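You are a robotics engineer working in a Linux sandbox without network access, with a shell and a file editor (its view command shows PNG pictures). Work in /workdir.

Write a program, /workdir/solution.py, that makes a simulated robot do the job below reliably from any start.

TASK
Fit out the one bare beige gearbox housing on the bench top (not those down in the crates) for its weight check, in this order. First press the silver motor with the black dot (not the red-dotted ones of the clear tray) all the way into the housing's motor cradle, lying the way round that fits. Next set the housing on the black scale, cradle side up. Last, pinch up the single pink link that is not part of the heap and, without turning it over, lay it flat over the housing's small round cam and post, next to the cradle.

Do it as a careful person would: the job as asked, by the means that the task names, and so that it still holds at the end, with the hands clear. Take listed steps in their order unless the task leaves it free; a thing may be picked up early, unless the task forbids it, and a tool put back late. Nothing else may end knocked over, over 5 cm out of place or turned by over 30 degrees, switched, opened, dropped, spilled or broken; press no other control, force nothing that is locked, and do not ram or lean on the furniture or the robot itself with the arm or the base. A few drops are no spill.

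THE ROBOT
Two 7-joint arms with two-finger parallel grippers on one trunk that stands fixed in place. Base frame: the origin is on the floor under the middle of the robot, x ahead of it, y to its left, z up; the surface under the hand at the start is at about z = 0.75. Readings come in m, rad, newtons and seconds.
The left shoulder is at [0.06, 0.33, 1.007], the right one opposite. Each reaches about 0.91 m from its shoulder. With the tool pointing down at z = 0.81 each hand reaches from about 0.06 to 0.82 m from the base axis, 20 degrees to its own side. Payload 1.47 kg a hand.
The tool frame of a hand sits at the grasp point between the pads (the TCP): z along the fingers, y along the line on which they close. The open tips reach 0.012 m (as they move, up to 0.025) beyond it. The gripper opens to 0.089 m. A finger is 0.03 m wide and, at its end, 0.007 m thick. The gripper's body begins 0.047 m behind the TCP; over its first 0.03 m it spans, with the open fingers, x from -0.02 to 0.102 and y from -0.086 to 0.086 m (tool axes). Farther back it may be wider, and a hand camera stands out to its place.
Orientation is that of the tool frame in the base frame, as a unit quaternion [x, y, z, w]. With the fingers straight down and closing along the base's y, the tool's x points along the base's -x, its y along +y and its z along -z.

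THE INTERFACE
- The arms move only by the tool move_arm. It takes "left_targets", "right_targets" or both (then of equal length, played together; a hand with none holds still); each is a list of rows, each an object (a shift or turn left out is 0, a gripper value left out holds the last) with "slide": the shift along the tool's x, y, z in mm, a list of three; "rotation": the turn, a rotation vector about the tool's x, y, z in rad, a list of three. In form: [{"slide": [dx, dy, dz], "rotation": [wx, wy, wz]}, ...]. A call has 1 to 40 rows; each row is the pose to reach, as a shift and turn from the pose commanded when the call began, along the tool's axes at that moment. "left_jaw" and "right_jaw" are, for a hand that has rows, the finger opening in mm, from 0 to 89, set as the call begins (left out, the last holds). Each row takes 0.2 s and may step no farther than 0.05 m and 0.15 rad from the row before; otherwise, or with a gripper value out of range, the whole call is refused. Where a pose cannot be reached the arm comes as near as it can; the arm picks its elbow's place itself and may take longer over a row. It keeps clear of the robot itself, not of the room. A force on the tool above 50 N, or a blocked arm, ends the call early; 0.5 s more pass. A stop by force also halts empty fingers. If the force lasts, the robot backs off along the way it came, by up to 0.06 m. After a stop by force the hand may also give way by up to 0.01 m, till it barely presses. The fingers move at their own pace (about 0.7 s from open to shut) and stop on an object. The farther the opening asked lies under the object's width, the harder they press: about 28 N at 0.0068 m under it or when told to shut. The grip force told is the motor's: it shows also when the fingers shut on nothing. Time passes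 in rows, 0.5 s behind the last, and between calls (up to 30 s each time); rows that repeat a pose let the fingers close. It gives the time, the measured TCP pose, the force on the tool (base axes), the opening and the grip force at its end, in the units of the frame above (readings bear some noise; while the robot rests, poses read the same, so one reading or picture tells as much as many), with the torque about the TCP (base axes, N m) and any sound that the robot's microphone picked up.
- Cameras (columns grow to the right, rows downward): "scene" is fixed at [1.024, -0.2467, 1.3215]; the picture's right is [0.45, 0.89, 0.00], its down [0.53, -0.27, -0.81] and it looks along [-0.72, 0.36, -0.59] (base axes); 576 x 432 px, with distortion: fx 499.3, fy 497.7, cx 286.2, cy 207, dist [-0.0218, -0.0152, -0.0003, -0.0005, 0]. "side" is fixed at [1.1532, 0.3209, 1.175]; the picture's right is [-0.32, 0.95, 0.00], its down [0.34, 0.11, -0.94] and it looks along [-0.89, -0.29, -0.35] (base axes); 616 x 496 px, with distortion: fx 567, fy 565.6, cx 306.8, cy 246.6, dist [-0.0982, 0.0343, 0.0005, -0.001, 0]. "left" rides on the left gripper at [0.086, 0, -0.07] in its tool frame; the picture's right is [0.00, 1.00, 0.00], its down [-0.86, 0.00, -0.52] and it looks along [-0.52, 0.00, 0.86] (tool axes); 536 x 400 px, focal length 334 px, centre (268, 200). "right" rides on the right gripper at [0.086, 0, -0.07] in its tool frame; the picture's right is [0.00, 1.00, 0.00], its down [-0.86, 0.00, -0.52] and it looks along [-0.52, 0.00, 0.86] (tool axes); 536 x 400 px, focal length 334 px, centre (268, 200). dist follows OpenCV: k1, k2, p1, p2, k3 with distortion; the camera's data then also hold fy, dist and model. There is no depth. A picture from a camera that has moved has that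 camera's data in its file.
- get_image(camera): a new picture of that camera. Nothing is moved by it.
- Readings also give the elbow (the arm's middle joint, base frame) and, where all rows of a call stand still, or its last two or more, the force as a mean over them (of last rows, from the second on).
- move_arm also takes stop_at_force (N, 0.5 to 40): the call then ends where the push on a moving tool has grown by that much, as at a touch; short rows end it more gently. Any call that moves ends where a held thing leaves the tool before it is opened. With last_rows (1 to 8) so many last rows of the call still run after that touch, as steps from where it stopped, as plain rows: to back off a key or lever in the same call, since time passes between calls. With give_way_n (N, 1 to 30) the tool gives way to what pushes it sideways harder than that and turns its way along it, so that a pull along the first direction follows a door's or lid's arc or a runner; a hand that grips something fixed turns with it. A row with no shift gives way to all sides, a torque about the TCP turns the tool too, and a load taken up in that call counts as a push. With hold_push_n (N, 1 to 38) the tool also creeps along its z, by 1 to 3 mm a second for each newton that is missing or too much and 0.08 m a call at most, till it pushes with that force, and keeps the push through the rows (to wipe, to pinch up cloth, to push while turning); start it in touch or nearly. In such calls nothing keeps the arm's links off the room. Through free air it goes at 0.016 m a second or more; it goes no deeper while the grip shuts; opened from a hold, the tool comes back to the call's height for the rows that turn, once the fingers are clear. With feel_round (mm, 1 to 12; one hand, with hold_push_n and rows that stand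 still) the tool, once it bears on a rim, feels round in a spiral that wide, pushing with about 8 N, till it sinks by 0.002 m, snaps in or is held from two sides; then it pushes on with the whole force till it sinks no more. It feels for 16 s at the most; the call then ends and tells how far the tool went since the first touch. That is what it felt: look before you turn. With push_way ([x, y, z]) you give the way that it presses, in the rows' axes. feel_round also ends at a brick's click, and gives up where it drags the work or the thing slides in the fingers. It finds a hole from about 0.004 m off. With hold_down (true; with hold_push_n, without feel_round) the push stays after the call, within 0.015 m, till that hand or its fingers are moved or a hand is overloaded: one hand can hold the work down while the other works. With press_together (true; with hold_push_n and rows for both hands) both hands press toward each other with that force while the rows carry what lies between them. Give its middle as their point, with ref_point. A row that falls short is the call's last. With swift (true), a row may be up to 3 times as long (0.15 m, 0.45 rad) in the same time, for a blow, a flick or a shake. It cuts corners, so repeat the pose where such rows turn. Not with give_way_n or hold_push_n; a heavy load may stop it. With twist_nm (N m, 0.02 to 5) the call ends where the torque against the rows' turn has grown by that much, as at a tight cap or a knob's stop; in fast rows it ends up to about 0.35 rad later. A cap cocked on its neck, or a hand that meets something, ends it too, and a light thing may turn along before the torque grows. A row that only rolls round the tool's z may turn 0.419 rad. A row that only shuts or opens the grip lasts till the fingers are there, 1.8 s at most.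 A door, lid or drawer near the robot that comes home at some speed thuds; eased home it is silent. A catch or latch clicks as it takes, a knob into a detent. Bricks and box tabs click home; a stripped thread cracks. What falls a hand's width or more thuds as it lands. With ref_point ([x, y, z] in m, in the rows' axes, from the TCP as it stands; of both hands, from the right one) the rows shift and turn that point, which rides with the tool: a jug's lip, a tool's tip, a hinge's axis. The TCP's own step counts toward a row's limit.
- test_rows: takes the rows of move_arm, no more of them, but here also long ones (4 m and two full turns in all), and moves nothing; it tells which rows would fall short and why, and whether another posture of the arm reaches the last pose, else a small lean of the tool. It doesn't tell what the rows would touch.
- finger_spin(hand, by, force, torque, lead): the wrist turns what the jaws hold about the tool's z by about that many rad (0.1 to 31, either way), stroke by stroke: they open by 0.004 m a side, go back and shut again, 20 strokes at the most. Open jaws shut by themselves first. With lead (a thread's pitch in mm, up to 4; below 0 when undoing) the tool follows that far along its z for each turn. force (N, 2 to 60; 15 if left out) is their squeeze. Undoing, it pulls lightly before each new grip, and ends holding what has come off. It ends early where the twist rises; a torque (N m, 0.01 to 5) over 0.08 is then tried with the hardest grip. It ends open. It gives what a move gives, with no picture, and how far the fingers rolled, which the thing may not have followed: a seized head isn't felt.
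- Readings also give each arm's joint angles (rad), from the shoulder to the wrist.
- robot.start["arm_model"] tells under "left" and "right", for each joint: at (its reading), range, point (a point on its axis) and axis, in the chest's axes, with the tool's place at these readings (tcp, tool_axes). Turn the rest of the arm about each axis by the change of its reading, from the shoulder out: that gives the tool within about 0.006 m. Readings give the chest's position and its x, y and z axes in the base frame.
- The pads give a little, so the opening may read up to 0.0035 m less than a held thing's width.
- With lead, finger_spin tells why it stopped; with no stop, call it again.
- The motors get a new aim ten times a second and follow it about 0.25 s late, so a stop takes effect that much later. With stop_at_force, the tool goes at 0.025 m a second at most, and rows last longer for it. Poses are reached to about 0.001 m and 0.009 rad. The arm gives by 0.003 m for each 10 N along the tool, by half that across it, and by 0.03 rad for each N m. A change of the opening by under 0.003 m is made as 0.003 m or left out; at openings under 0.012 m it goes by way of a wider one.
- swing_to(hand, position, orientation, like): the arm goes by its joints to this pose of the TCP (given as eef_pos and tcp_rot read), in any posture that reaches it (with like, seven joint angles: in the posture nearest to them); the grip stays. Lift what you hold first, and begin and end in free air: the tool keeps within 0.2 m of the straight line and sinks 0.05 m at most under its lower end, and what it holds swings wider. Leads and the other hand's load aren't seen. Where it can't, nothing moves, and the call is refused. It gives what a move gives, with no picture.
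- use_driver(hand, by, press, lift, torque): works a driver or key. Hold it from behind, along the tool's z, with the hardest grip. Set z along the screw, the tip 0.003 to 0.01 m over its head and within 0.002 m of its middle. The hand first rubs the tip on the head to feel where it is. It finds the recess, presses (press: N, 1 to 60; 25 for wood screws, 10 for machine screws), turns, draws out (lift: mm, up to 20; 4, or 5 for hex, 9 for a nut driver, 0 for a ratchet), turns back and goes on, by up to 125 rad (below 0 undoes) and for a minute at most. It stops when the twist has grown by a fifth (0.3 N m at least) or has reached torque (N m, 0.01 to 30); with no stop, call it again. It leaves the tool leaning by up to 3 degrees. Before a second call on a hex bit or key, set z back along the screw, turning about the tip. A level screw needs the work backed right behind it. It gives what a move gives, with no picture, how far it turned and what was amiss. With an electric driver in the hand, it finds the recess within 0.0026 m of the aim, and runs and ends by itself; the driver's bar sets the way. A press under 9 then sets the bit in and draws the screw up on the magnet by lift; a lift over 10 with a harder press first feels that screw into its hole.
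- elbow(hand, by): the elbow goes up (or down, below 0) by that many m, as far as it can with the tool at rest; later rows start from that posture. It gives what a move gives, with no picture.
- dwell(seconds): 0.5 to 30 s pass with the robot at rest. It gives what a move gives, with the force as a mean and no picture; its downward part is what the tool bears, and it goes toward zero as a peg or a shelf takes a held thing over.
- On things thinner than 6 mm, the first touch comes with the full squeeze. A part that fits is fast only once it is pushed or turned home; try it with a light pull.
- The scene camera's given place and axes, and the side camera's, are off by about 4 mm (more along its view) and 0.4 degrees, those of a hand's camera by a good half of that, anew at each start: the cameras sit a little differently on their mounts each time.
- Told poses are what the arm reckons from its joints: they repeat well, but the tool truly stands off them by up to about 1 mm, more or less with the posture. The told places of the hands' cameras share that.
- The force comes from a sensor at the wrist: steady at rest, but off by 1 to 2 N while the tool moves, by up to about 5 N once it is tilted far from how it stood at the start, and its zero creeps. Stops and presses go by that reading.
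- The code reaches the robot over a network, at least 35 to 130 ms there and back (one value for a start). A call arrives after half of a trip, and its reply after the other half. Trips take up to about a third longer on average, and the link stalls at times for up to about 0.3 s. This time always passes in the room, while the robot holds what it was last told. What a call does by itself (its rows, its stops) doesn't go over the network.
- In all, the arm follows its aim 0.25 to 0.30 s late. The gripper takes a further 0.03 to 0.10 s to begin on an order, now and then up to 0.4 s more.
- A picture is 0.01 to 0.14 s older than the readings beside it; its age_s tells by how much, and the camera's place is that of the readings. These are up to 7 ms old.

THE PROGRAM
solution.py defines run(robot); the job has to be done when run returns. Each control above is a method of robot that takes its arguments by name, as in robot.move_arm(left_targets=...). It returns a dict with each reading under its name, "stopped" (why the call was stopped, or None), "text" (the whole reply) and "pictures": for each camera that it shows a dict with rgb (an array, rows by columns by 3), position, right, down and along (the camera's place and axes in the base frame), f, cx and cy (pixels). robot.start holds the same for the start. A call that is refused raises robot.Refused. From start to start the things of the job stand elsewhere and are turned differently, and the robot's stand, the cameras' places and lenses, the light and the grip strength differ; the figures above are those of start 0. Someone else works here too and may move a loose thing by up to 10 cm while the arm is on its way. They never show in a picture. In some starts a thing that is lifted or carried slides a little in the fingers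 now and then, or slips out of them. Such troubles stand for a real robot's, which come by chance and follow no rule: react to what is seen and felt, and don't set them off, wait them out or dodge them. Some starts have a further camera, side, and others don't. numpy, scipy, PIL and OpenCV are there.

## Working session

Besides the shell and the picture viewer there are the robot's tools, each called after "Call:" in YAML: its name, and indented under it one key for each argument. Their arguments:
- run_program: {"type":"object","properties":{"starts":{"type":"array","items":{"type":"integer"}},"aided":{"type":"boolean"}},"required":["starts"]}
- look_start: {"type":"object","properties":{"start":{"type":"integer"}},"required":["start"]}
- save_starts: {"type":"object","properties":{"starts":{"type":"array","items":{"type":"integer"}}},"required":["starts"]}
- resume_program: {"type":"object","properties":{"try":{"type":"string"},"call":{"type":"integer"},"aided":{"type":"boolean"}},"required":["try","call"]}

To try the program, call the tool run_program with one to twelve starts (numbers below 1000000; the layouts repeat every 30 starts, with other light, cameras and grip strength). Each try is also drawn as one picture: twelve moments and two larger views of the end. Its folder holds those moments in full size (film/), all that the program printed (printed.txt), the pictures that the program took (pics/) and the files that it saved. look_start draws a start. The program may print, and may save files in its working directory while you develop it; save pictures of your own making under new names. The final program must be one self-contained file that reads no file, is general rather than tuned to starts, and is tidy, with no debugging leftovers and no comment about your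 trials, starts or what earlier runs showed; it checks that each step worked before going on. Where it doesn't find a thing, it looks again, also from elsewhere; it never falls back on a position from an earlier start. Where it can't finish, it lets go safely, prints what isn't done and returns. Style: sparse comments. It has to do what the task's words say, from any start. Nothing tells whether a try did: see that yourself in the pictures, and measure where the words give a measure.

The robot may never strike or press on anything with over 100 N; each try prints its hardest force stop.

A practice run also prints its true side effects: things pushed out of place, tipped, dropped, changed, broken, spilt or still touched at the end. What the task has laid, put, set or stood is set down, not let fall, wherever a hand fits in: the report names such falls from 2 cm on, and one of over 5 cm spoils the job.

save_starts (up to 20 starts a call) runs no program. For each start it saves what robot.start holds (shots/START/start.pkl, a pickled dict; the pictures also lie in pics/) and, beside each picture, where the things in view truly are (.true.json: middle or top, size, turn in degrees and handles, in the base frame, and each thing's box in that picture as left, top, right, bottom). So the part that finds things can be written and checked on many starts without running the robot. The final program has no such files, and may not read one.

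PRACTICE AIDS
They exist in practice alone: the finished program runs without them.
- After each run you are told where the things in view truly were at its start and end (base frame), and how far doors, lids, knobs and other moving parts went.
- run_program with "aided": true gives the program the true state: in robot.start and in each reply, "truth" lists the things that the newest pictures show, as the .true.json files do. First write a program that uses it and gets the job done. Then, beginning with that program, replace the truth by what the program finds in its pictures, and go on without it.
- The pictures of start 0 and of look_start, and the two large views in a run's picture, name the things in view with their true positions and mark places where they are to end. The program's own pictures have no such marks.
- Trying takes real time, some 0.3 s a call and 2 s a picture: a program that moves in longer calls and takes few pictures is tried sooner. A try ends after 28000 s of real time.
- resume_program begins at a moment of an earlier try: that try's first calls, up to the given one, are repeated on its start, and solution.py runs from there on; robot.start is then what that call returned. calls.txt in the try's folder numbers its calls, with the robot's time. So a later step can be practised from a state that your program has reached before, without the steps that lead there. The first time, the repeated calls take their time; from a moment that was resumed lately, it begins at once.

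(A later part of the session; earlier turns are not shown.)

```bash
cd /workdir/dev; cat q2_models.py q3_find.py
```

```text
# ---------------------------------------------------------------- the parts

def finger_model(opening):
    y, z = opening / 2, tip_reach(opening)
    rows = []
    for s in (-1, 1):
        rows += [line((16.2, s * (y + 2.8), z - 3.3), (16.2, s * (y + 6.2), z - 3.3), UP, pitch=0.3),
                 line((16.2, s * (y + 6.88), z - 4.3), (16.2, s * (y + 6.88), z - 14), (0, s, 0)),
                 line((11, s * (y - 0.03), z - 2.07), (-11, s * (y - 0.03), z - 2.07), (0, -s, 0), pitch=1.5),
                 line((-14.2, s * (y - 0.03), z - 8), (-14.2, s * (y - 0.03), z - 28), (0, -s, 0), pitch=1.5)]
        if opening < 50:
            rows.append(line((7.9, s * (y + 10), z - 12), (7.9, s * (y + 12.5), z - 12), UP, pitch=0.3))
    return Model(rows)


def slot(cx, cy, r, half=1.24, angle=0.869):
    dx, dy = half * np.cos(angle), half * np.sin(angle)

    def mask(x, y):
        k = np.clip(((x - cx) * dx + (y - cy) * dy) / half ** 2, -1, 1)
        return np.hypot(x - cx - k * dx, y - cy - k * dy) <= r
    return mask


# Housing: origin at its foot, y towards the cradle end. Link: x from the small ring to the oval one.
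# Motor: origin under its middle, y towards the end cap. Scale: under the pan, x towards the display.
HOUSING_HEIGHT = height_map([
    (box(-29.2, 22.6, -30, 60, 10), 13.5), (box(-27.8, 21.1, -30, 58.4, 8.6), 2), (box(-27.8, 21.1, -19, 23.7), 9.6),
    (box(-27.8, 21.1, -19, -6.6), 12.3), (box(-29.2, 22.6, -60.5, -18.7), 19.4), (box(-5.3, -4, 24, 54.2), 11.5),
    (disc(3.67, 38.93, 3.6), 19.55), (disc(15.64, 52, 2.5), 14.5), (disc(-24.2, -11.15, 2.3), 14.6),
    (disc(2.75, 15.45, 3.3), 13.8), (disc(2.75, 15.45, 1.9), 18), (disc(18.27, 15.5, 5.5), 14.2),
    (disc(18.27, 15.5, 4.1), 18), (disc(25.4, -38.4, 2.8), 14.8)])
HOUSING_OUTLINE = outline([
    x_edge(-29.24, -17, 49, 13.55, 1, pitch=2), x_edge(-28.97, -58, -21, 18.75, 1, pitch=2),
    x_edge(22.66, 24, 49, 13.55, -1, pitch=2), x_edge(22.66, -17, 8, 13.55, -1, pitch=2),
    y_edge(59.88, -18, 12, 13.55, -1, pitch=2), y_edge(-60.7, -27, 15, 18.75, 1, pitch=2),
    arc(-18.82, 49.46, 13.55, 10.42, -1, 90, 180, pitch=2), arc(12.24, 49.46, 13.55, 10.42, -1, 0, 90, pitch=2)], WARM)
HOUSING_MODEL = Model([
    HOUSING_OUTLINE, arc(18.27, 15.5, 14.23, 5.6, 1, channel=WARM, pitch=0.9),
    arc(17.28, 15.5, 18.29, 1.08, 1, pitch=0.4), arc(2.75, 15.45, 18.01, 0.75, 1, pitch=0.35),
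    arc(2.75, 15.45, 18.01, 1.9, -1), arc(3.67, 38.93, 19.56, 1.96, 1), arc(3.67, 38.93, 19.56, 3.6, -1),
    arc(15.63, 51.99, 14.48, 0.92, 1, pitch=0.5), arc(-24.17, -11.14, 14.67, 0.96, 1, pitch=0.5),
    arc(-20.24, 12.85, 9.57, 1.55, 1), arc(-26.59, -30.65, 19.39, 0.82, 1, pitch=0.5),
    x_edge(-27.82, -14, 48, 13.44, -1, pitch=2), x_edge(21.15, 25, 48, 13.44, 1, pitch=2),
    y_edge(58.39, -18, 12, 13.44, 1, pitch=2), x_edge(-19.89, 17.3, 22.5, 9.64, -1, pitch=0.7),
    x_edge(-12.64, 17.3, 22.5, 9.64, 1, pitch=0.7), y_edge(16.38, -19, -13.5, 9.64, -1, pitch=0.7),
    y_edge(23.66, 6, 14, 9.64, -1), y_edge(6.07, -7, 0.5, 9.64, -1), y_edge(1.66, -7, 0.5, 9.64, 1),
    x_edge(11.97, -39.5, -31, 19.16, -1), x_edge(14.05, -39.5, -31, 19.16, 1)], HOUSING_HEIGHT)

LINK_HEIGHT = height_map([
    (slot(5.2, -0.45, 7.1), 1.3), (box(-8, 0, -2.7, 1.8), 1.6), (slot(5.2, -0.45, 5.8), 1.95),
    (slot(5.2, -0.45, 4.75), 0), (disc(-10.3, -0.47, 3.7), 2.25), (disc(-10.3, -0.47, 2.35), 0),
    (disc(11.32, 6.9, 2.55), 2.5)], half=20, cell=0.1)
LINK_MODEL = Model([
    outline([arc(-10.34, -0.45, 2.69, 3.66, -1, 50, 310)], PINK, 0.08),
    outline([arc(-10.34, -0.45, 2.34, 2.16, 1)], PINK, 0.7),
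    outline([arc(6, 0.46, 2.12, 4.7, 1, -45, 145), arc(4.44, -1.4, 2.12, 4.7, 1, 135, 325)], PINK, 0.48),
    outline([arc(6, 0.46, 1.7, 7.12, -1, -48, 18), arc(6, 0.46, 1.7, 7.12, -1, 85, 148),
             arc(4.44, -1.4, 1.7, 7.12, -1, 205, 328)], PINK, -0.13),
    outline([arc(11.32, 6.99, 2.6, 2.66, -1, -40, 140, pitch=0.5)], PINK),
    outline([y_edge(1.7, -6, -3.5, 2.1, -1, pitch=0.6), y_edge(-2.5, -6, -3.5, 2.1, 1, pitch=0.6)], PINK),
    arc(11.32, 6.99, 2.97, 0.77, 1, pitch=0.5)], LINK_HEIGHT)

MOTOR_MODEL = Model([
    arc(0, 7.38, 15, 2.78, 1, 125, 415, pitch=0.45), y_edge(-6.95, -3.3, 3.3, 15, -1, pitch=0.8),
    y_edge(-6.03, -3.3, 3.3, 15, 1, pitch=0.8), y_edge(-8.68, -5.5, 5.5, 15, 1, signed=False, pitch=1.5),
    *[rows for s in (-1, 1) for rows in (
        x_edge(3.89 * s, -6.6, -6.4, 15, s), y_edge(10.2, 2.5 * s, 6 * s, 14.9, -1, pitch=0.8),
        x_edge(6.69 * s, -8, 9, 15, -s, signed=False, pitch=1.3), y_edge(11.7, 4 * s, 4.8 * s, 15.2, 1, channel=WARM),
        x_edge(3.41 * s, 12.2, 14.6, 15.2, s, channel=WARM, pitch=0.55),
        x_edge(5.4 * s, 12.2, 14.6, 15.2, -s, channel=WARM, pitch=0.55))]])

SCALE_MODEL = Model([
    outline([x_edge(-92, -62, 62, 15.3, 1, pitch=5), x_edge(128.2, -62, 62, 15.3, -1, pitch=5),
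             y_edge(-85, -70, 106, 15.3, 1, pitch=5), y_edge(85, -70, 106, 15.3, -1, pitch=5),
             *[arc(x, y, 15.3, 20.6, -1, a, a + 90, pitch=5) for x, y, a in
               ((107.6, 64.4, 0), (-71.4, 64.4, 90), (-71.4, -64.4, 180), (107.6, -64.4, 270))]], DARK, 3),
    x_edge(91.9, -28, 28, 18, 1, pitch=3), x_edge(116.5, -28, 28, 18, -1, pitch=3),
    y_edge(-30.3, 95, 114, 18, 1, pitch=3), y_edge(30.3, 95, 114, 18, -1, pitch=3)])


# ---------------------------------------------------------------- finding things

ZONE = np.array([(215.0, -430.0), (700.0, 560.0)])
SCALE_BODY, SCALE_PANEL = (-92, 128, -85, 85), (70, 128, -85, 85)


def morph(mask, operation, size):
    kernel = cv2.getStructuringElement(cv2.MORPH_ELLIPSE, (size | 1, size | 1))
    return cv2.morphologyEx(mask.astype(np.uint8), operation, kernel)


def tints(view):
    r, g, b = np.moveaxis(cv2.GaussianBlur(view.rgb, (0, 0), 0.6), -1, 0)
    return (r - b) / (r + 10), (r - g) / (r + 10)


def pink(view):
    warm, red = tints(view)
    return morph((red > 0.2) & (red > 0.8 * warm) & (warm < 0.66), cv2.MORPH_CLOSE, 3) > 0


def dark(view):
    luma = view.channels[LUMA]
    return morph(luma < 0.55 * np.percentile(luma, 80), cv2.MORPH_OPEN, 5) > 0


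def sweep(view, model, z, cell, turns, count):
    """Rough (x, y, yaw) at which the model's edges, taken as lying at level z, best match the picture."""
    seen = view.ground(view.size * np.array([(0, 0), (0, 1), (1, 0), (1, 1)]), z)[:, :2]
    radius = np.hypot(*model.rows[:, :2].T).max()
    low, high = np.maximum(seen.min(0), ZONE[0] - radius), np.minimum(seen.max(0), ZONE[1] + radius)
    if np.any(high - low < 40):
        return []
    grid = np.stack(np.meshgrid(*[np.arange(a, b, cell) for a, b in zip(low, high)], z), -1)[:, :, 0]
    pixels = view.project(grid)
    hidden = morph(view.covered(view.fingers, pixels), cv2.MORPH_DILATE, 3) > 0
    blur = 0.5 * cell * view.f / (view.camera[2, 3] - z)
    level = view.sample(cv2.GaussianBlur(view.channels[LUMA], (0, 0), 4 * blur), pixels) + 25
    rows = model.rows[model.rows[:, 10] > 0]
    slopes = {}
    for channel in np.unique(rows[:, 9]).astype(int):
        image = view.sample(cv2.GaussianBlur(view.channels[channel], (0, 0), blur), pixels)
        slope = np.array(np.gradient(image))[::-1] / level
        slopes[channel] = slope * ~hidden / np.maximum(np.hypot(*slope), 0.08)
    half = int(radius / cell) + 2
    yaws = np.arange(turns) * 2 * np.pi / turns
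    scores = np.zeros((turns, *hidden.shape), np.float32)
    for score, yaw in zip(scores, yaws):
        turn = flat(0, 0, 0, yaw)
        cols, lines, _ = (np.round(apply(turn, rows[:, :3]) / cell).astype(int) + half).T
        normals = apply(turn, rows[:, 6:9])
        for channel, slope in slopes.items():
            for axis in (0, 1):
                kernel = np.zeros((2 * half + 1,) * 2, np.float32)
                np.add.at(kernel, (lines, cols), normals[:, axis] * (rows[:, 9] == channel))
                score += cv2.filter2D(slope[axis], -1, kernel, borderType=cv2.BORDER_CONSTANT)
    best = scores.max(0)
    peaks = np.argwhere(best >= cv2.dilate(best, np.ones((5, 5), np.uint8)))
    peaks = peaks[np.argsort(-best[tuple(peaks.T)])[:count]]
    return [(*grid[i, j, :2], yaws[scores[:, i, j].argmax()]) for i, j in peaks]


LYING = (5, 5, 1.5, 0.002, 0.002, 0.3)
ASKEW = (8, 8, 8, 0.2, 0.2, 0.3)
WIDE = (10, 6, 4, 2.5, 1.5, 1.5)


class Part:
    """A kind of loose part: how it is recognised and how it is held."""
    seat = None

    def solids(self, pose):
        return [apply(pose, corners_of(*block)) for block in self.blocks]

    def fit(self, view, start, slack=LYING, reaches=WIDE, others=()):
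        """Pose near start and whether the picture bears it out; others are solids in the way."""
        mask = view.fingers | view.hull_mask(others)
        pose, share = fit_pose([(view, self.model, mask)], start, slack, reaches)
        shown = 1 - view.covered(mask, view.project(apply(pose, self.model.rows[:, :3]))).mean()
        return pose, share if shown > self.least_shown else 0.0

    def spot(self, view, levels):
        """The part's pose wherever it lies in the picture, on one of the levels, or None."""
        found = [self.fit(view, flat(x, y, z, yaw), reaches=(5, 3, 2, 1.5, 1.5)) for z in levels
                 for x, y, yaw in sweep(view, self.model, z + self.top, self.cell, self.turns, self.tries)]
        log("spot", self.name, np.array([s for p, s in found]))
        found = [(pose, share) for pose, share in found if share > self.sure and self.genuine(view, pose)]
        return max(found, key=lambda entry: entry[1])[0] if found else None

    def genuine(self, view, pose):
        return True


class Housing(Part):
    name, model = "housing", HOUSING_MODEL
    blocks = [(-29.3, 28.3, -60.7, 60, 0, 19.6)]
    top, cell, turns, tries = 15.0, 2.0, 120, 5
    least_shown, fair, sure = 0.3, 0.5, 0.62
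    width, gape, radius, clearance = 52.0, 68.0, 72.0, 10.0
    play, slip, depth_doubt = ASKEW, 8.0, 1.5
    grip = flat(-3.3, -7, 3 + tip_reach(52), np.pi / 2) @ DOWN


class Motor(Part):
    name, model = "motor", MOTOR_MODEL
    blocks = [(-10, 10, -9.2, 15.5, 0, 15), (-4, 4, -18.5, 18.5, 3.5, 11.5)]
    top, cell, turns, tries = 15.0, 0.9, 30, 20
    least_shown, fair, sure = 0.6, 0.6, 0.7
    width, gape, radius, clearance = 36.4, 48.0, 36.0, 5.0
    play, slip, depth_doubt = (3, 3, 0.03, 0.002, 0.002, 0.2), 0.8, 1.0
    seat_play = (0.15, 0.15, 3, 0.1, 0.1, 0.03)
    grip = flat(0, 0, 5.5 + tip_reach(37), 0) @ DOWN
    dot = (0, 7.38, 15)
    seat, key = flat(-16.3, 35.82, 1.9, 0), (0, 3, 0)
    rim, window, doubt = 9.4, (1.0, 0.17), (0.2, 0.12)

    def genuine(self, view, pose):
        """Its dot is black."""
        r, g, b = view.sample(view.rgb, view.project(apply(pose, self.dot))[None, None])[0, 0]
        return r - g < 0.2 * r + 6


class Link(Part):
    name, model = "link", LINK_MODEL
    blocks = [(-14.2, 0, -4.4, 3.4, 0, 2.7), (-3, 14, -8.7, 9.6, 0, 2.7)]
    top, cell, turns, tries = 1.5, 0.9, 36, 6
    least_shown, fair, sure = 0.6, 0.55, 0.7
    width, gape, radius, clearance = 29.2, 36.0, 32.0, 5.0
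    play, slip, depth_doubt = (3, 3, 0.01, 0.002, 0.002, 0.2), 0.8, 0.01
    seat_play = (3, 3, 0.02, 0.01, 0.01, 0.2)
    grip = flat(1.79, -0.75, tip_reach(35), 0.329 + np.pi / 2) @ DOWN
    seat, key = flat(13.2, 15.98, 14.5, 0), (-10.3, -0.47, 0)
    rim, window, doubt = 3.55, (0.28, 0.28), (0.2, 0.28)

    def genuine(self, view, pose):
        """It lies apart from the heap."""
        points = view.ground(np.argwhere(pink(view))[:, ::-1], pose[2, 3])
        away = np.linalg.norm(points - pose[:3, 3], axis=1)
        return np.sum((away > 19) & (away < 40)) < 1.5 * np.sum(away < 19)


class Scale(Part):
    name, model = "scale", SCALE_MODEL
    top, cell, turns, tries = 15.3, 3.0, 120, 3
    least_shown, sure = 0.7, 0.6

    def genuine(self, view, pose):
        """Its display is paler than its other end."""
        lines = [[(x, y, PAN - TABLE) for y in range(-27, 28, 9)] for x in (114, -78)]
        display, other_end = np.median(view.sample(view.channels[LUMA], view.project(apply(pose, lines))), 1)
        return display > 2 * other_end


HOUSING, MOTOR, LINK, SCALE = Housing(), Motor(), Link(), Scale()
```

```bash
cd /workdir/dev; cat q4_hand.py; cat qdbg.py build.py
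```

```text
# ---------------------------------------------------------------- the bench and the hands

class Trouble(Exception):
    """A step went wrong; the job looks again and goes on from what it sees."""


class Shifted(Trouble):
    """The held part has moved in the fingers."""


class Bench:
    """Height map of the bench top, so that parts can be carried low and set down on a free spot."""
    CELL, CLUTTER, LEDGE = 4.0, 30.0, 22.0

    def __init__(self):
        spans = [np.arange(a, b, self.CELL) for a, b in ZONE.T]
        self.points = np.stack(np.meshgrid(*spans, TABLE, indexing="ij"), -1)[:, :, 0]
        self.clutter = np.full(self.points.shape[:2], self.CLUTTER, np.float32)
        self.scale = None
        self.parts = {}

    def note(self, view):
        top = view.rgb.max(-1)
        taken = morph((top - view.rgb.min(-1) > 0.2 * top) | dark(view), cv2.MORPH_OPEN, 5) > 0
        pixels = view.project(self.points)
        seen = ~view.covered(view.fingers, pixels)
        self.clutter[seen] = self.CLUTTER * view.covered(taken, pixels)[seen]

    def within(self, pose, block, margin=0.0, points=None):
        x, y, _ = np.moveaxis(apply(inv(levelled(pose)), self.points if points is None else points), -1, 0)
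        return (x > block[0] - margin) & (x < block[1] + margin) & (y > block[2] - margin) & (y < block[3] + margin)

    def level_at(self, pose):
        return PAN if self.scale is not None and self.within(self.scale, SCALE_BODY, 0, pose[:3, 3]) else TABLE

    def vacate(self, part):
        self.clutter[self.within(self.parts.pop(part), part.blocks[0], 20)] = 0

    def relief(self, radius):
        """The highest and the lowest level within radius of each cell."""
        height = self.clutter.copy()
        for part, pose in self.parts.items():
            height[self.within(pose, part.blocks[0], 18)] = 0
        if self.scale is not None:
            height[self.within(self.scale, SCALE_BODY, 18)] = 0
            height[self.within(self.scale, SCALE_BODY)] = PAN - TABLE
            height[self.within(self.scale, SCALE_PANEL)] = self.LEDGE
        for part, pose in self.parts.items():
            for block in part.blocks:
                cells = self.within(pose, block, 2)
                height[cells] = np.maximum(height[cells], pose[2, 3] - TABLE + block[5])
        around = cv2.getStructuringElement(cv2.MORPH_ELLIPSE, (2 * round(radius / self.CELL) + 1,) * 2)
        return cv2.dilate(height, around), cv2.erode(height, around)

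    def route(self, start, goal, part):
        """Points from start to above goal that skim the bench, by a detour where that keeps them lower."""
        highest, _ = self.relief(part.radius)
        sideways = unit(np.cross(UP, goal - start))
        routes = []
        for detour in (0, 40, -40, 80, -80, 120, -120):
            corners = [start, (start + goal) / 2 + detour * sideways, goal]
            points = np.vstack([np.linspace(a, b, int(np.linalg.norm(b - a) / 4) + 2)
                                for a, b in zip(corners, corners[1:])])
            cells = np.clip(np.round((points[:, :2] - ZONE[0]) / self.CELL), 0, np.subtract(highest.shape, 1))
            rise = highest[tuple(cells.T.astype(int))]
            points[:, 2] = TABLE + part.clearance + maximum_filter1d(rise, 3)
            routes.append((np.sum(1 + rise / 20), points))
        return np.vstack([start, min(routes, key=lambda entry: entry[0])[1]])

    def free_spot(self, near, part, hands):
        """The nearest place with room for the part, on the table or the scale, that all of hands reach."""
        highest, lowest = self.relief(part.radius - 4)
        free = (highest == lowest) & ((highest == 0) | (highest == PAN - TABLE)) & (self.points[..., 0] > 300)
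        for hand in hands:
            free &= hand.reaches(self.points)
        if not free.any():
            raise Trouble("no room to set the %s down" % part.name)
        spots = self.points[free] + highest[free][:, None] * UP
        return flat(*spots[np.linalg.norm(spots - near[:3, 3], axis=1).argmin()], yaw_of(near))


class Hand:
    SAFE = 875.0

    def __init__(self, robot, side):
        self.robot, self.side = robot, side
        self.sign = 1 if side == "left" else -1
        self.shoulder = np.array([60.0, 330.0 * self.sign])
        self.correction = None
        self.part = self.held = None
        self.read(robot.start)

    def read(self, reply):
        self.pose = frame(1000 * np.asarray(reply[self.side + "_eef_pos"]),
                          Rotation.from_quat(reply[self.side + "_tcp_rot"]).as_rotvec())
        self.opening = 1000 * reply[self.side + "_opening"]
        self.squeeze = reply[self.side + "_grip_force"]
        self.push = reply[self.side + "_wrist_force"][2]
        self.wrist = self.sign * reply[self.side + "_joint angles"][6]
        self.stopped = reply.get("stopped")

    def run(self, changes, jaw=None, **options):
        """Go through poses given relative to the tool."""
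        options[self.side + "_targets"] = [{"slide": c[:3, 3].round(2).tolist(), "rotation": rotvec_of(c).round(4).tolist()}
                                           for c in changes]
        if jaw is not None:
            options[self.side + "_jaw"] = float(jaw)
        self.read(self.robot.move_arm(**options))
        log("step", self.side, self.pose[:3, 3].round(1), round(np.degrees(yaw_of(self.pose))), "jaw", jaw, round(self.opening, 1), self.squeeze, self.push, (self.stopped or "")[:90])

    def step(self, change, pace=40.0, rest=0, **options):
        slide, turn = change[:3, 3], rotvec_of(change)
        count = int(np.clip(np.ceil(max(np.linalg.norm(slide) / pace, np.linalg.norm(turn) / 0.13)), 1, 40 - rest))
        self.run([frame(slide * k / count, turn * k / count) for k in range(1, count + 1)] + [change] * rest, **options)

    def move(self, target, **options):
        self.step(inv(self.pose) @ target, **options)

    def lift(self, z, **options):
        self.step(frame(z * self.pose[2, :3]), **options)

    def jaws(self, opening):
        self.step(np.eye(4), jaw=opening, rest=3)

    def touch(self, depth, force=2.0):
        """Go down by depth at most; tells whether something was met."""
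        self.lift(-depth, pace=1.5, stop_at_force=force)
        return self.stopped is not None

    def reaches(self, points):
        return (np.linalg.norm(points[..., :2] - self.shoulder, axis=-1) < 670) & (self.sign * points[..., 1] > -200)

    def bearing(self, pose):
        return np.arctan2(*(pose[:2, 3] - self.shoulder)[::-1])

    def twist(self, pose):
        """The wrist's turn at pose; it can't go through half a turn."""
        return wrap(yaw_of(pose) - self.bearing(pose))

    def turn_to(self, target):
        """The turn about the vertical that leads to target the way round that the wrist allows."""
        now = self.wrist + wrap(self.twist(self.pose) - self.wrist)
        return self.twist(target) - now + wrap(self.bearing(target) - self.bearing(self.pose))

    def go(self, target, jaw=None, exact=True):
        """Take the empty hand to target, over the top of everything on the bench."""
        if spacing(self.pose, target) > 25 or abs(self.turn_to(target)) > 0.5:
            if self.pose[2, 3] < self.SAFE - 5:
                self.lift(self.SAFE - self.pose[2, 3])
            above = raised(target, max(0, self.SAFE - target[2, 3]))
            for _ in range(3):
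                turn = self.turn_to(above)
                if abs(turn) < 2.6:
                    break
                part = 2.2 / abs(turn)
                self.move(frame(part * (above - self.pose)[:3, 3]) @ self.pose
                          @ frame(rotvec=part * turn * self.pose[2, :3]))
            if above[2, 3] > target[2, 3]:
                self.move(above, jaw=jaw)
        for _ in range(2):
            self.move(target, jaw=jaw, rest=2)
            miss = inv(self.pose) @ target
            if not exact or np.linalg.norm(miss[:3, 3]) < 4 and np.linalg.norm(rotvec_of(miss)) < 0.04:
                return
        raise Trouble("the %s arm fell short of a pose" % self.side)

    def park(self):
        home = pointing_down(330, 430 * self.sign, 950, 0)
        if spacing(self.pose, home) > 25:
            self.go(home, exact=False)

    def look(self):
        picture = self.robot.get_image(camera=self.side)["pictures"][self.side]
        keep(self, picture) #DBG
        return View(picture, self.opening, np.eye(4) if self.correction is None else self.correction)

    def calibrate(self):
        """Find how the camera sits on its mount from where it sees the fingers, against the pale bench."""
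        for x, y in ((380, 250), (340, 180), (420, 320)):
            self.go(pointing_down(x, y * self.sign, 825, -self.sign * np.pi / 2))
            sights = []
            for opening in (89, 20):
                self.jaws(opening)
                view = self.look()
                view.camera = MOUNT
                sights.append((view, finger_model(self.opening), np.zeros_like(view.fingers)))
            tool, share = fit_pose(sights, np.eye(4), [1.5] * 3 + [0.004] * 3, (12, 6, 3, 1.5, 1.5))
            log("RES calibrated", self.side, six(tool), share)
            if share > 0.85:
                break
        self.correction = inv(MOUNT) @ inv(tool) @ MOUNT if share > 0.5 else np.eye(4)

    def check_hold(self, view):
        """Pose of the held part. Raises if it has gone or has shifted."""
        part = self.part
        expected = view.tool @ self.held
        pose, share = part.fit(view, expected, part.play, (6, 4, 2.5, 1.5, 1.5))
        slip = inv(expected) @ pose
        log("hold", six(slip), share)
        if self.squeeze < 5 or self.opening < part.width - 2.5:
            raise Trouble("the %s left the fingers" % part.name)
        if share < part.fair or np.linalg.norm(slip[:3, 3]) > part.slip or np.linalg.norm(rotvec_of(slip)) > part.slip / 15:
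            raise Shifted("the %s shifted in the fingers" % part.name)
        return pose

import pickle
np.set_printoptions(precision=2, suppress=True, linewidth=200)
LOG = open("log.txt", "w")
SHOTS = [0]
def log(*a):
    LOG.write(" ".join(("%.2f" % x) if isinstance(x, (float, np.floating)) else str(x) for x in a) + "\n"); LOG.flush()
def keep(hand, picture):
    SHOTS[0] += 1
    pickle.dump(dict(pic=picture, opening=hand.opening, correction=np.eye(4) if hand.correction is None else hand.correction, pose=hand.pose, side=hand.side, held=hand.held), open("v%03d.pkl" % SHOTS[0], "wb"))
    log("look", SHOTS[0], hand.side)
def six(t): return np.r_[t[:3, 3], np.degrees(rotvec_of(t))]
import sys,re
final='final' in sys.argv
extra=[a for a in sys.argv[1:] if a.endswith('.py')]
parts=['q1_vision.py']+([] if final else ['qdbg.py'])+['q2_models.py','q3_find.py','q4_hand.py','q5_job.py']+extra
s=''.join(open('/workdir/dev/'+p).read() for p in parts)
if final: s=''.join(l for l in s.splitlines(True) if not l.strip().startswith('log(') and '#DBG' not in l)
compile(s,'solution.py','exec'); open('/workdir/solution.py','w').write(s); print(len(s.splitlines()),'lines')
```

```bash
cd /workdir/dev; cat q5_job.py
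```

```text
# ---------------------------------------------------------------- the job

class Belief:
    """Where a narrow opening may lie about its expected place, given the places that didn't enter it."""

    def __init__(self, part):
        self.places = np.stack(np.meshgrid(*[np.arange(-1.2, 1.21, 0.1)] * 2), -1).reshape(-1, 2)
        self.window = np.array(part.window)
        self.weights = (1 + np.sum((self.places / part.doubt) ** 2, 1) / 4) ** -3

    def enters(self, offsets):
        return np.exp(-0.7 * np.sum((offsets / self.window) ** 2, -1) ** 1.5)

    def rule_out(self, place):
        self.weights *= 1 - 0.85 * self.enters(self.places - place)

    def aim(self):
        return self.places[(self.enters(self.places[:, None] - self.places) @ self.weights).argmax()]


class Job:
    LOOKOUTS = [(400, 150, 340), (400, -80, 340), (400, 330, 340), (540, 60, 340), (540, -200, 340),
                *[(x, y, 240) for x in (330, 450, 570) for y in (-220, -60, 100, 260, 400) if (x, y) != (570, 400)]]

    def __init__(self, robot):
        self.hands = [Hand(robot, "left"), Hand(robot, "right")]
        self.bench = Bench()
        self.undone = list(STEPS)

    def hand_for(self, *poses):
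        """The nearest hand that reaches all of poses, or None."""
        able = [hand for hand in self.hands if all(hand.reaches(pose[:3, 3]) for pose in poses)]
        return min(able, default=None, key=lambda hand: max(np.hypot(*(p[:2, 3] - hand.shoulder)) for p in poses))

    def call_on(self, pose, hand=None):
        """Make a hand ready to work at pose, with the other one out of the way."""
        hand = hand or self.hand_for(pose) or self.hands[pose[1, 3] < 0]
        for other in self.hands:
            if other is not hand:
                other.park()
        if hand.correction is None:
            hand.calibrate()
        return hand

    def survey(self, x, y, height):
        hand = self.call_on(flat(x, y, TABLE, 0))
        hand.go(overhead(x, y, height), jaw=89, exact=False)
        view = hand.look()
        self.bench.note(view)
        return view

    def lookouts(self, near):
        if near is None:
            return self.LOOKOUTS
        x, y = np.clip(near[:2, 3], (320, -300), (640, 420))
        return [(x - 15, y, 320)] + sorted(self.LOOKOUTS, key=lambda s: np.hypot(s[0] - x, s[1] - y) - s[2])

    def search(self, part):
        """Look for the part from above, beginning where it was last seen."""
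        for spot in self.lookouts(self.bench.parts.pop(part, None)):
            view = self.survey(*spot)
            pose = part.spot(view, (TABLE, PAN) if self.bench.scale is not None else (TABLE,))
            if pose is not None:
                level = self.bench.level_at(pose)
                pose = flat(*view.ground(view.project(apply(pose, (0, 0, part.top))), level + part.top)[:2], level, yaw_of(pose))
                self.bench.parts[part] = pose
                log("RES found", part.name, six(pose))
                return pose
        raise LookupError("the %s is nowhere to be seen" % part.name)

    def search_scale(self):
        near = flat(600, -120, TABLE, 0) if self.bench.scale is None else self.bench.scale
        for spot in self.lookouts(near @ frame((40, 0, 0))):
            scale = SCALE.spot(self.survey(*spot), [TABLE])
            if scale is not None:
                self.bench.scale = levelled(scale, TABLE)
                log("RES scale", six(scale))
                return
        raise LookupError("the scale is nowhere to be seen")

    def in_the_way(self, part, pose):
        """Solids of the parts that sit on the housing and hide some of it."""
        if part is not HOUSING:
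            return []
        return [s for other, step in ((MOTOR, PRESS), (LINK, LAY)) if step not in self.undone
                for s in other.solids(pose @ other.seat)]

    def follow(self, view, part, pose, others=()):
        """The part's pose, by a picture taken near where it was; None if it isn't there."""
        start = levelled(pose, self.bench.level_at(pose))
        pose, share = part.fit(view, start, others=[*others, *self.in_the_way(part, pose)])
        log("follow", part.name, six(pose), share)
        return pose if share > part.fair else part.spot(view, [start[2, 3]])

    def approach(self, part, goal=None):
        """Bring a hand, open, over the part, from the side that also suits goal. Gives hand, grip and view."""
        pose = self.bench.parts.get(part)
        for _ in range(6):
            pose = self.search(part) if pose is None else pose
            stops = [pose] if goal is None or self.hand_for(pose, goal) is None else [pose, goal]
            hand = self.call_on(pose, self.hand_for(*stops))
            grip = min((part.grip, part.grip @ flat(0, 0, 0, np.pi)),
                       key=lambda grip: max(abs(hand.twist(stop @ grip)) for stop in stops))
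            hand.go(raised(levelled(pose) @ grip, 27), jaw=part.gape)
            view = hand.look()
            aimed, pose = pose, self.follow(view, part, pose)
            if pose is not None:
                self.bench.parts[part] = pose
                if spacing(pose, aimed) < 6 and abs(wrap(yaw_of(pose) - yaw_of(aimed))) < 0.15:
                    return hand, grip, view
        raise Trouble("the %s doesn't stay in sight" % part.name)

    def pick(self, part, goal):
        hand, grip, view = self.approach(part, goal)
        pose = self.bench.parts[part]
        short = 2.5 if part is LINK else 0
        hand.step(inv(view.tool) @ raised(pose @ grip, short), pace=10, stop_at_force=4)
        if hand.stopped and hand.pose[2, 3] > (pose @ grip)[2, 3] + short + 1.5:
            raise Trouble("the fingers met something beside the %s" % part.name)
        if part is LINK:
            # The finger tips have to bear on the surface, or they ride over the thin link.
            hand.touch(8)
            hand.lift(-1.5)
        hand.jaws(part.width - 9)
        hand.part, hand.held = part, inv(grip)
        view = hand.look()
        start = levelled(view.tool @ hand.held)
        if part is LINK:
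            start[2, 3] = apply(view.tool, (0, 0, tip_reach(hand.opening) + 0.3))[2]
        pose, share = part.fit(view, start, (5, 5, part.depth_doubt, 0.002, 0.002, 0.3), others=self.in_the_way(part, start))
        log("RES picked", part.name, hand.opening, hand.squeeze, six(inv(start) @ pose), share)
        if hand.squeeze < 5 or abs(hand.opening - part.width) > 2.5 or share < part.fair:
            hand.part = None
            hand.jaws(part.gape)
            raise Trouble("the %s wasn't gripped well" % part.name)
        hand.held = inv(view.tool) @ pose
        self.bench.vacate(part)
        return hand

    def carry(self, hand, goal, watch=True):
        """Take the held part slowly and low to above goal, looking at it on the way."""
        part, start = hand.part, hand.pose @ hand.held
        points = self.bench.route(start[:3, 3], goal[:3, 3], part)
        run = np.r_[0, np.cumsum(np.linalg.norm(np.diff(points[:, :2], axis=0), axis=1))]
        yaws = yaw_of(start) + hand.turn_to(goal @ inv(hand.held)) * run / max(run[-1], 1e-6)
        path = np.c_[points, yaws]
        length = np.r_[0, np.cumsum(np.linalg.norm(np.diff(path, axis=0) * (1, 1, 1, 100), axis=1))]
        marks = np.linspace(0, length[-1], int(length[-1] / 8) + 2)[1:]
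        path = np.stack([np.interp(marks, length, column) for column in path.T], -1)
        for leg in np.array_split(path, len(path) // 16 + 1):
            hand.run([inv(hand.pose) @ flat(*point) @ inv(hand.held) for point in [*leg, leg[-1]]])
            stopped = hand.stopped
            if watch or stopped:
                pose = hand.check_hold(hand.look())
                if part is HOUSING:
                    hand.held = inv(hand.pose) @ pose
            if stopped:
                raise Trouble("the arm was stopped while it carried the %s" % part.name)

    def set_down(self, hand, goal):
        part = hand.part
        self.carry(hand, goal, watch=part is HOUSING)
        drop = (hand.pose @ hand.held)[2, 3] - goal[2, 3]
        hand.touch(drop + 5)
        hand.jaws(part.gape)
        hand.part = None
        self.bench.parts[part] = goal
        hand.lift(27, pace=10)

    def bring(self, part, goal):
        """Pick the part up with a hand that reaches goal; the other hand brings it nearer if need be."""
        hand = self.pick(part, goal)
        if not hand.reaches(goal[:3, 3]):
            self.set_down(hand, self.bench.free_spot(hand.pose @ hand.held, part, self.hands))
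            hand = self.pick(part, goal)
        return hand

    def insert(self, hand):
        """Lower the held part into its seat, steering by sight and trying again where it catches."""
        part, key = hand.part, np.array(hand.part.key)
        housing = self.bench.parts[HOUSING]
        belief, depth_errors = Belief(part), []
        aim, steered, idle = belief.aim(), 0, hand.push
        for _ in range(120):
            view = hand.look()
            pose = hand.check_hold(view)
            housing = self.follow(view, HOUSING, housing, part.solids(pose))
            if housing is None:
                raise Trouble("the housing has been moved")
            self.bench.parts[HOUSING] = housing
            seat = housing @ part.seat
            offset = apply(inv(seat) @ pose, key) - key
            # Errors of depth lie along the line of sight; they show when the part catches on the rim.
            ray = apply(inv(seat), view.camera[:3, 3]) - key - offset
            caught = hand.push > idle + 1.2 and abs(offset[2] - part.rim) < 1.5
            if caught:
                depth_errors.append(offset[2] - part.rim)
            offset -= ray / ray[2] * np.median([0.0] + 2 * depth_errors)
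            miss = np.r_[aim - offset[:2], 0]
            turn = wrap(yaw_of(seat) - yaw_of(pose))
            log("RES ins", offset, "aim", aim, "turn", np.degrees(turn), "push", hand.push - idle, "CAUGHT" if caught else "")
            if offset[2] < part.rim - 1.5:
                return
            if caught:
                belief.rule_out(offset[:2] - ray[:2] / ray[2] * (offset[2] - part.rim))
                aim, steered = belief.aim(), 0
                hand.lift(1 + round((hand.push - idle) / 2.5))
            elif hand.push > idle + 3:
                raise Trouble("something is in the way of the %s" % part.name)
            elif np.linalg.norm(miss) > 3 or offset[2] > part.rim + 3:
                height = part.rim + 1.3 if np.linalg.norm(miss) < 3 else offset[2]
                if np.linalg.norm(miss) > 15:
                    self.carry(hand, seat)
                else:
                    hand.step(inv(view.tool) @ seat @ frame((*aim, height)) @ inv(inv(view.tool) @ pose), pace=5)
            elif steered < 5 and offset[2] > part.rim + 0.25 and (np.linalg.norm(miss[:2] / part.window) > 0.55 or abs(turn) > 0.022):
                self.steer(hand, view.tool, apply(pose, key), seat[:3, :3] @ miss, turn)
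                steered += 1
            else:
                hand.lift(-1)
        raise Trouble("the %s doesn't go in" % part.name)

    @staticmethod
    def steer(hand, tool, point, shift, turn):
        """Move point by shift. The arm moves in steps of 1 mm, so less than that is done by leaning the tool."""
        lever = point[2] - tool[2, 3]
        lean = -lever * tool[:3, 2] * (1, 1, 0)
        if np.linalg.norm(shift + lean) > 1.0 or abs(turn) > 0.022:
            upright = pointing_down(*tool[:3, 3], yaw_of(tool))
            about = point - lean
            hand.step(inv(tool) @ frame(point + shift) @ flat(0, 0, 0, turn) @ frame(-about) @ upright)
        else:
            hand.step(frame(rotvec=tool[:3, :3].T @ np.cross(UP, shift) / lever))

    def seated(self, view, part, housing):
        """The part's pose relative to its seat, or None if it isn't seen there."""
        seat = housing @ part.seat
        pose, share = part.fit(view, seat, part.seat_play, (6, 4, 2.5, 1.5, 1.5))
        log("RES seated?", part.name, six(inv(seat) @ pose), share)
        return inv(seat) @ pose if share > part.fair else None

    def inspect(self):
        """Look at the housing from close by and note which steps are still to do."""
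        _, _, view = self.approach(HOUSING)
        housing = self.bench.parts[HOUSING]
        motor, link = (self.seated(view, part, housing) for part in (MOTOR, LINK))
        self.motor_in = motor is not None and np.hypot(*motor[:2, 3]) < 1.2 and tilt_of(motor) < 0.2
        done = {PRESS: self.motor_in and self.presses > 0 and motor[2, 3] < (0.6 if self.presses < 3 else 1.2),
                WEIGH: spacing(housing, self.bench.scale) < 20,
                LAY: link is not None and np.hypot(*link[:2, 3]) < 2 and abs(yaw_of(link)) < 0.12}
        self.undone = [step for step in STEPS if not done[step]]
        log("RES inspect", six(housing), done.values())

    def fit_motor(self):
        if not self.motor_in:
            self.presses = 0
            hand = self.bring(MOTOR, self.bench.parts[HOUSING] @ MOTOR.seat)
            self.carry(hand, self.bench.parts[HOUSING] @ MOTOR.seat)
            self.insert(hand)
            hand.touch(3)
            hand.jaws(MOTOR.width + 5.5)
            hand.part = None
            hand.lift(20, pace=10)
            return
        housing = self.bench.parts[HOUSING]
        hand = self.call_on(housing)
        # Nearly shut, the fingers stand across the motor's top, clear of the boss beside it.
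        tips = [housing @ MOTOR.seat @ flat(-2, (3, -1, 7)[self.presses % 3], 25 + tip_reach(8), yaw) @ DOWN for yaw in (0, np.pi)]
        hand.go(raised(min(tips, key=lambda pose: abs(hand.twist(pose))), 5), jaw=8)
        view = hand.look()
        seen = self.follow(view, HOUSING, housing, MOTOR.solids(housing @ MOTOR.seat))
        if seen is None or spacing(seen, housing) > 3 or abs(wrap(yaw_of(seen) - yaw_of(housing))) > 0.05:
            raise Trouble("the housing has been moved")
        hand.step(inv(view.tool) @ seen @ inv(housing) @ min(tips, key=lambda pose: abs(hand.twist(pose))))
        hand.touch(14)
        hand.step(np.eye(4), rest=5, hold_push_n=32 if self.presses == 0 else 37)
        self.presses += 1
        hand.lift(30, pace=10)

    def weigh(self):
        self.search_scale()
        goal = self.bench.scale @ flat(0, 0, PAN - TABLE, np.pi)
        self.set_down(self.bring(HOUSING, goal), goal)

    def lay_link(self):
        hand = self.bring(LINK, self.bench.parts[HOUSING] @ LINK.seat)
        self.carry(hand, self.bench.parts[HOUSING] @ LINK.seat)
        self.insert(hand)
        hand.touch(5)
        hand.jaws(LINK.width + 5)
        hand.part = None
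        hand.lift(20, pace=10)

    def let_go(self):
        """After trouble: set down whatever is still held and get the fingers clear."""
        for hand in self.hands:
            part = hand.part
            if part is not None:
                pose = hand.pose @ hand.held
                try:
                    if hand.squeeze > 5:
                        self.set_down(hand, self.bench.free_spot(pose, part, [hand]))
                except Trouble:
                    pose = hand.pose @ hand.held
                    if hand.squeeze > 5:
                        hand.touch(50)
                        hand.jaws(part.gape)
                if hand.part is not None:
                    hand.part = None
                    self.bench.parts[part] = levelled(pose, self.bench.level_at(pose))
            if hand.pose[2, 3] < 820:
                hand.lift(30, pace=10)

    def work(self):
        self.presses = 0
        self.search_scale()
        actions = {PRESS: self.fit_motor, WEIGH: self.weigh, LAY: self.lay_link}
        for _ in range(12):
            try:
                self.inspect()
                if not self.undone:
                    return
                actions[self.undone[0]]()
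            except Trouble as trouble:
                print("Trying again:", trouble)
                log("RES TROUBLE", trouble)
                self.let_go()


def run(robot):
    job = Job(robot)
    try:
        job.work()
    except (LookupError, Trouble, robot.Refused) as error:
        print("Giving up:", error)
        job.let_go()
    for hand in job.hands:
        if hand.pose[2, 3] < hand.SAFE:
            hand.lift(hand.SAFE + 40 - hand.pose[2, 3])
    for step in job.undone:
        print("Not done:", step)
```

```bash
cd /workdir/dev; mkdir -p old2; cp q*.py old2/; python build.py; cat lib.py | head -60; cat v2.py; cat x3.py | head -60; ls ../runs | tail -5
```

```text
1119 lines
import pickle,json,time,sys
def log(*a): pass
for f in ('q1_vision','q2_models','q3_find'): exec(open(f'/workdir/dev/{f}.py').read())
np.set_printoptions(precision=2,suppress=True,linewidth=160)
def six(t): return np.r_[t[:3, 3], np.degrees(rotvec_of(t))]
def load(run,i):
    d=pickle.load(open(f'/workdir/runs/{run}/v{i:03d}.pkl','rb')); return View(d['pic'],d['opening'],d['correction'])
s=open('/workdir/dev/cal.py').read(); exec(s[s.index('def draw'):s.index('exec(open(\'/workdir/dev/p2_models')])
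from lib import *
# usage: v2.py zoom ncols run:i,i,i ...
k=float(sys.argv[1]); n=int(sys.argv[2]); ims=[]
for a in sys.argv[3:]:
    run,idx=a.split(':')
    for i in map(int,idx.split(',')):
        v=load(run,i); c=v.project(apply(v.tool,(0,0,38))); W,H=400,300
        M=np.array([[1/k,0,c[0]-W/2/k],[0,1/k,c[1]-H/2/k]])
        if k<1: M=np.array([[536/W,0,0],[0,400/H,0]])
        im=cv2.warpAffine((255*(v.rgb.clip(0,255)/255)**.7).astype(np.uint8),M,(W,H),flags=cv2.INTER_CUBIC|cv2.WARP_INVERSE_MAP)
        cv2.putText(im,run[9:]+':'+str(i),(5,20),0,.7,(255,255,0),2); ims.append(im)
sheet('a',ims,n)

def lean(x, y, z, heading, angle, bite):
    """tool pose with tool point bite at x,y,z"""
    return flat(x, y, z, heading) @ DOWN @ frame(rotvec=(0, np.radians(angle), 0)) @ frame(-np.array(bite, float))

def run(robot):
    job = Job(robot)
    job.search_scale()
    job.search(HOUSING)
    for part, spot in ((MOTOR, (420, -10)), (LINK, (420, -90))):
        hand = job.hands[1]
        job.search(part)
        b = hand.bearing(flat(*spot, 0, 0))
        job.hand_for = lambda *p: hand
        goal = flat(*spot, TABLE, b - yaw_of(part.grip))
        pose = job.bench.parts[part]
        job.pick(part, goal)
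        tool = flat(*spot, 0, b) @ DOWN
        goal = levelled(tool @ hand.held, TABLE)
        job.set_down(hand, goal)
        x, y = hand.pose[:2, 3]
        for k in range(4):
            tr = tip_reach(part.width)
            if part is MOTOR:
                bite, a0, a1, z0, z1 = (-6, 0, tr - 2), -12, 62, 8.5, 11
            else:
                bite, a0, a1, z0, z1 = (12, 0, tr - 1), -30, 68, 2.5, 28
                if k:
                    view = hand.look(); pts = view.ground(np.argwhere(pink(view))[:, ::-1], TABLE + 1)
                    pts = pts[np.linalg.norm(pts[:, :2] - (x, y), axis=1) < 60]
                    log("RES link at", pts.mean(0) - (x, y, 0))
                    break
            hand.move(lean(x, y, TABLE + z0 + 25, b, a0, bite), jaw=part.gape)
            hand.look()
            hand.move(lean(x, y, TABLE + z0 + 5, b, a0, bite))
            hand.touch(5 if part is MOTOR else 9)
            if part is LINK: hand.lift(-1)
            hand.jaws(part.width - 9)
            log("RES grip", hand.opening, apply(hand.pose, bite))
            hand.lift(z1 - z0 + 6)
            hand.run([inv(hand.pose) @ lean(x, y, TABLE + z1 + 6, b, a, bite) for a in np.linspace(a0, a1, 16)[1:]])
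            hand.look()
            hand.touch(9)
            log("RES release", hand.stopped, apply(hand.pose, bite))
            hand.jaws(part.gape)
            hand.lift(25)
            hand.run([inv(hand.pose) @ lean(x, y, TABLE + 40, b, a, bite) for a in np.linspace(a1, 0, 12)[1:]])
            hand.move(pointing_down(x, y, TABLE + 57, b))
            hand.look()
            log("RES after", SHOTS[0])
023_start13
024_start13
024_start5
024_start9
025_start13
```

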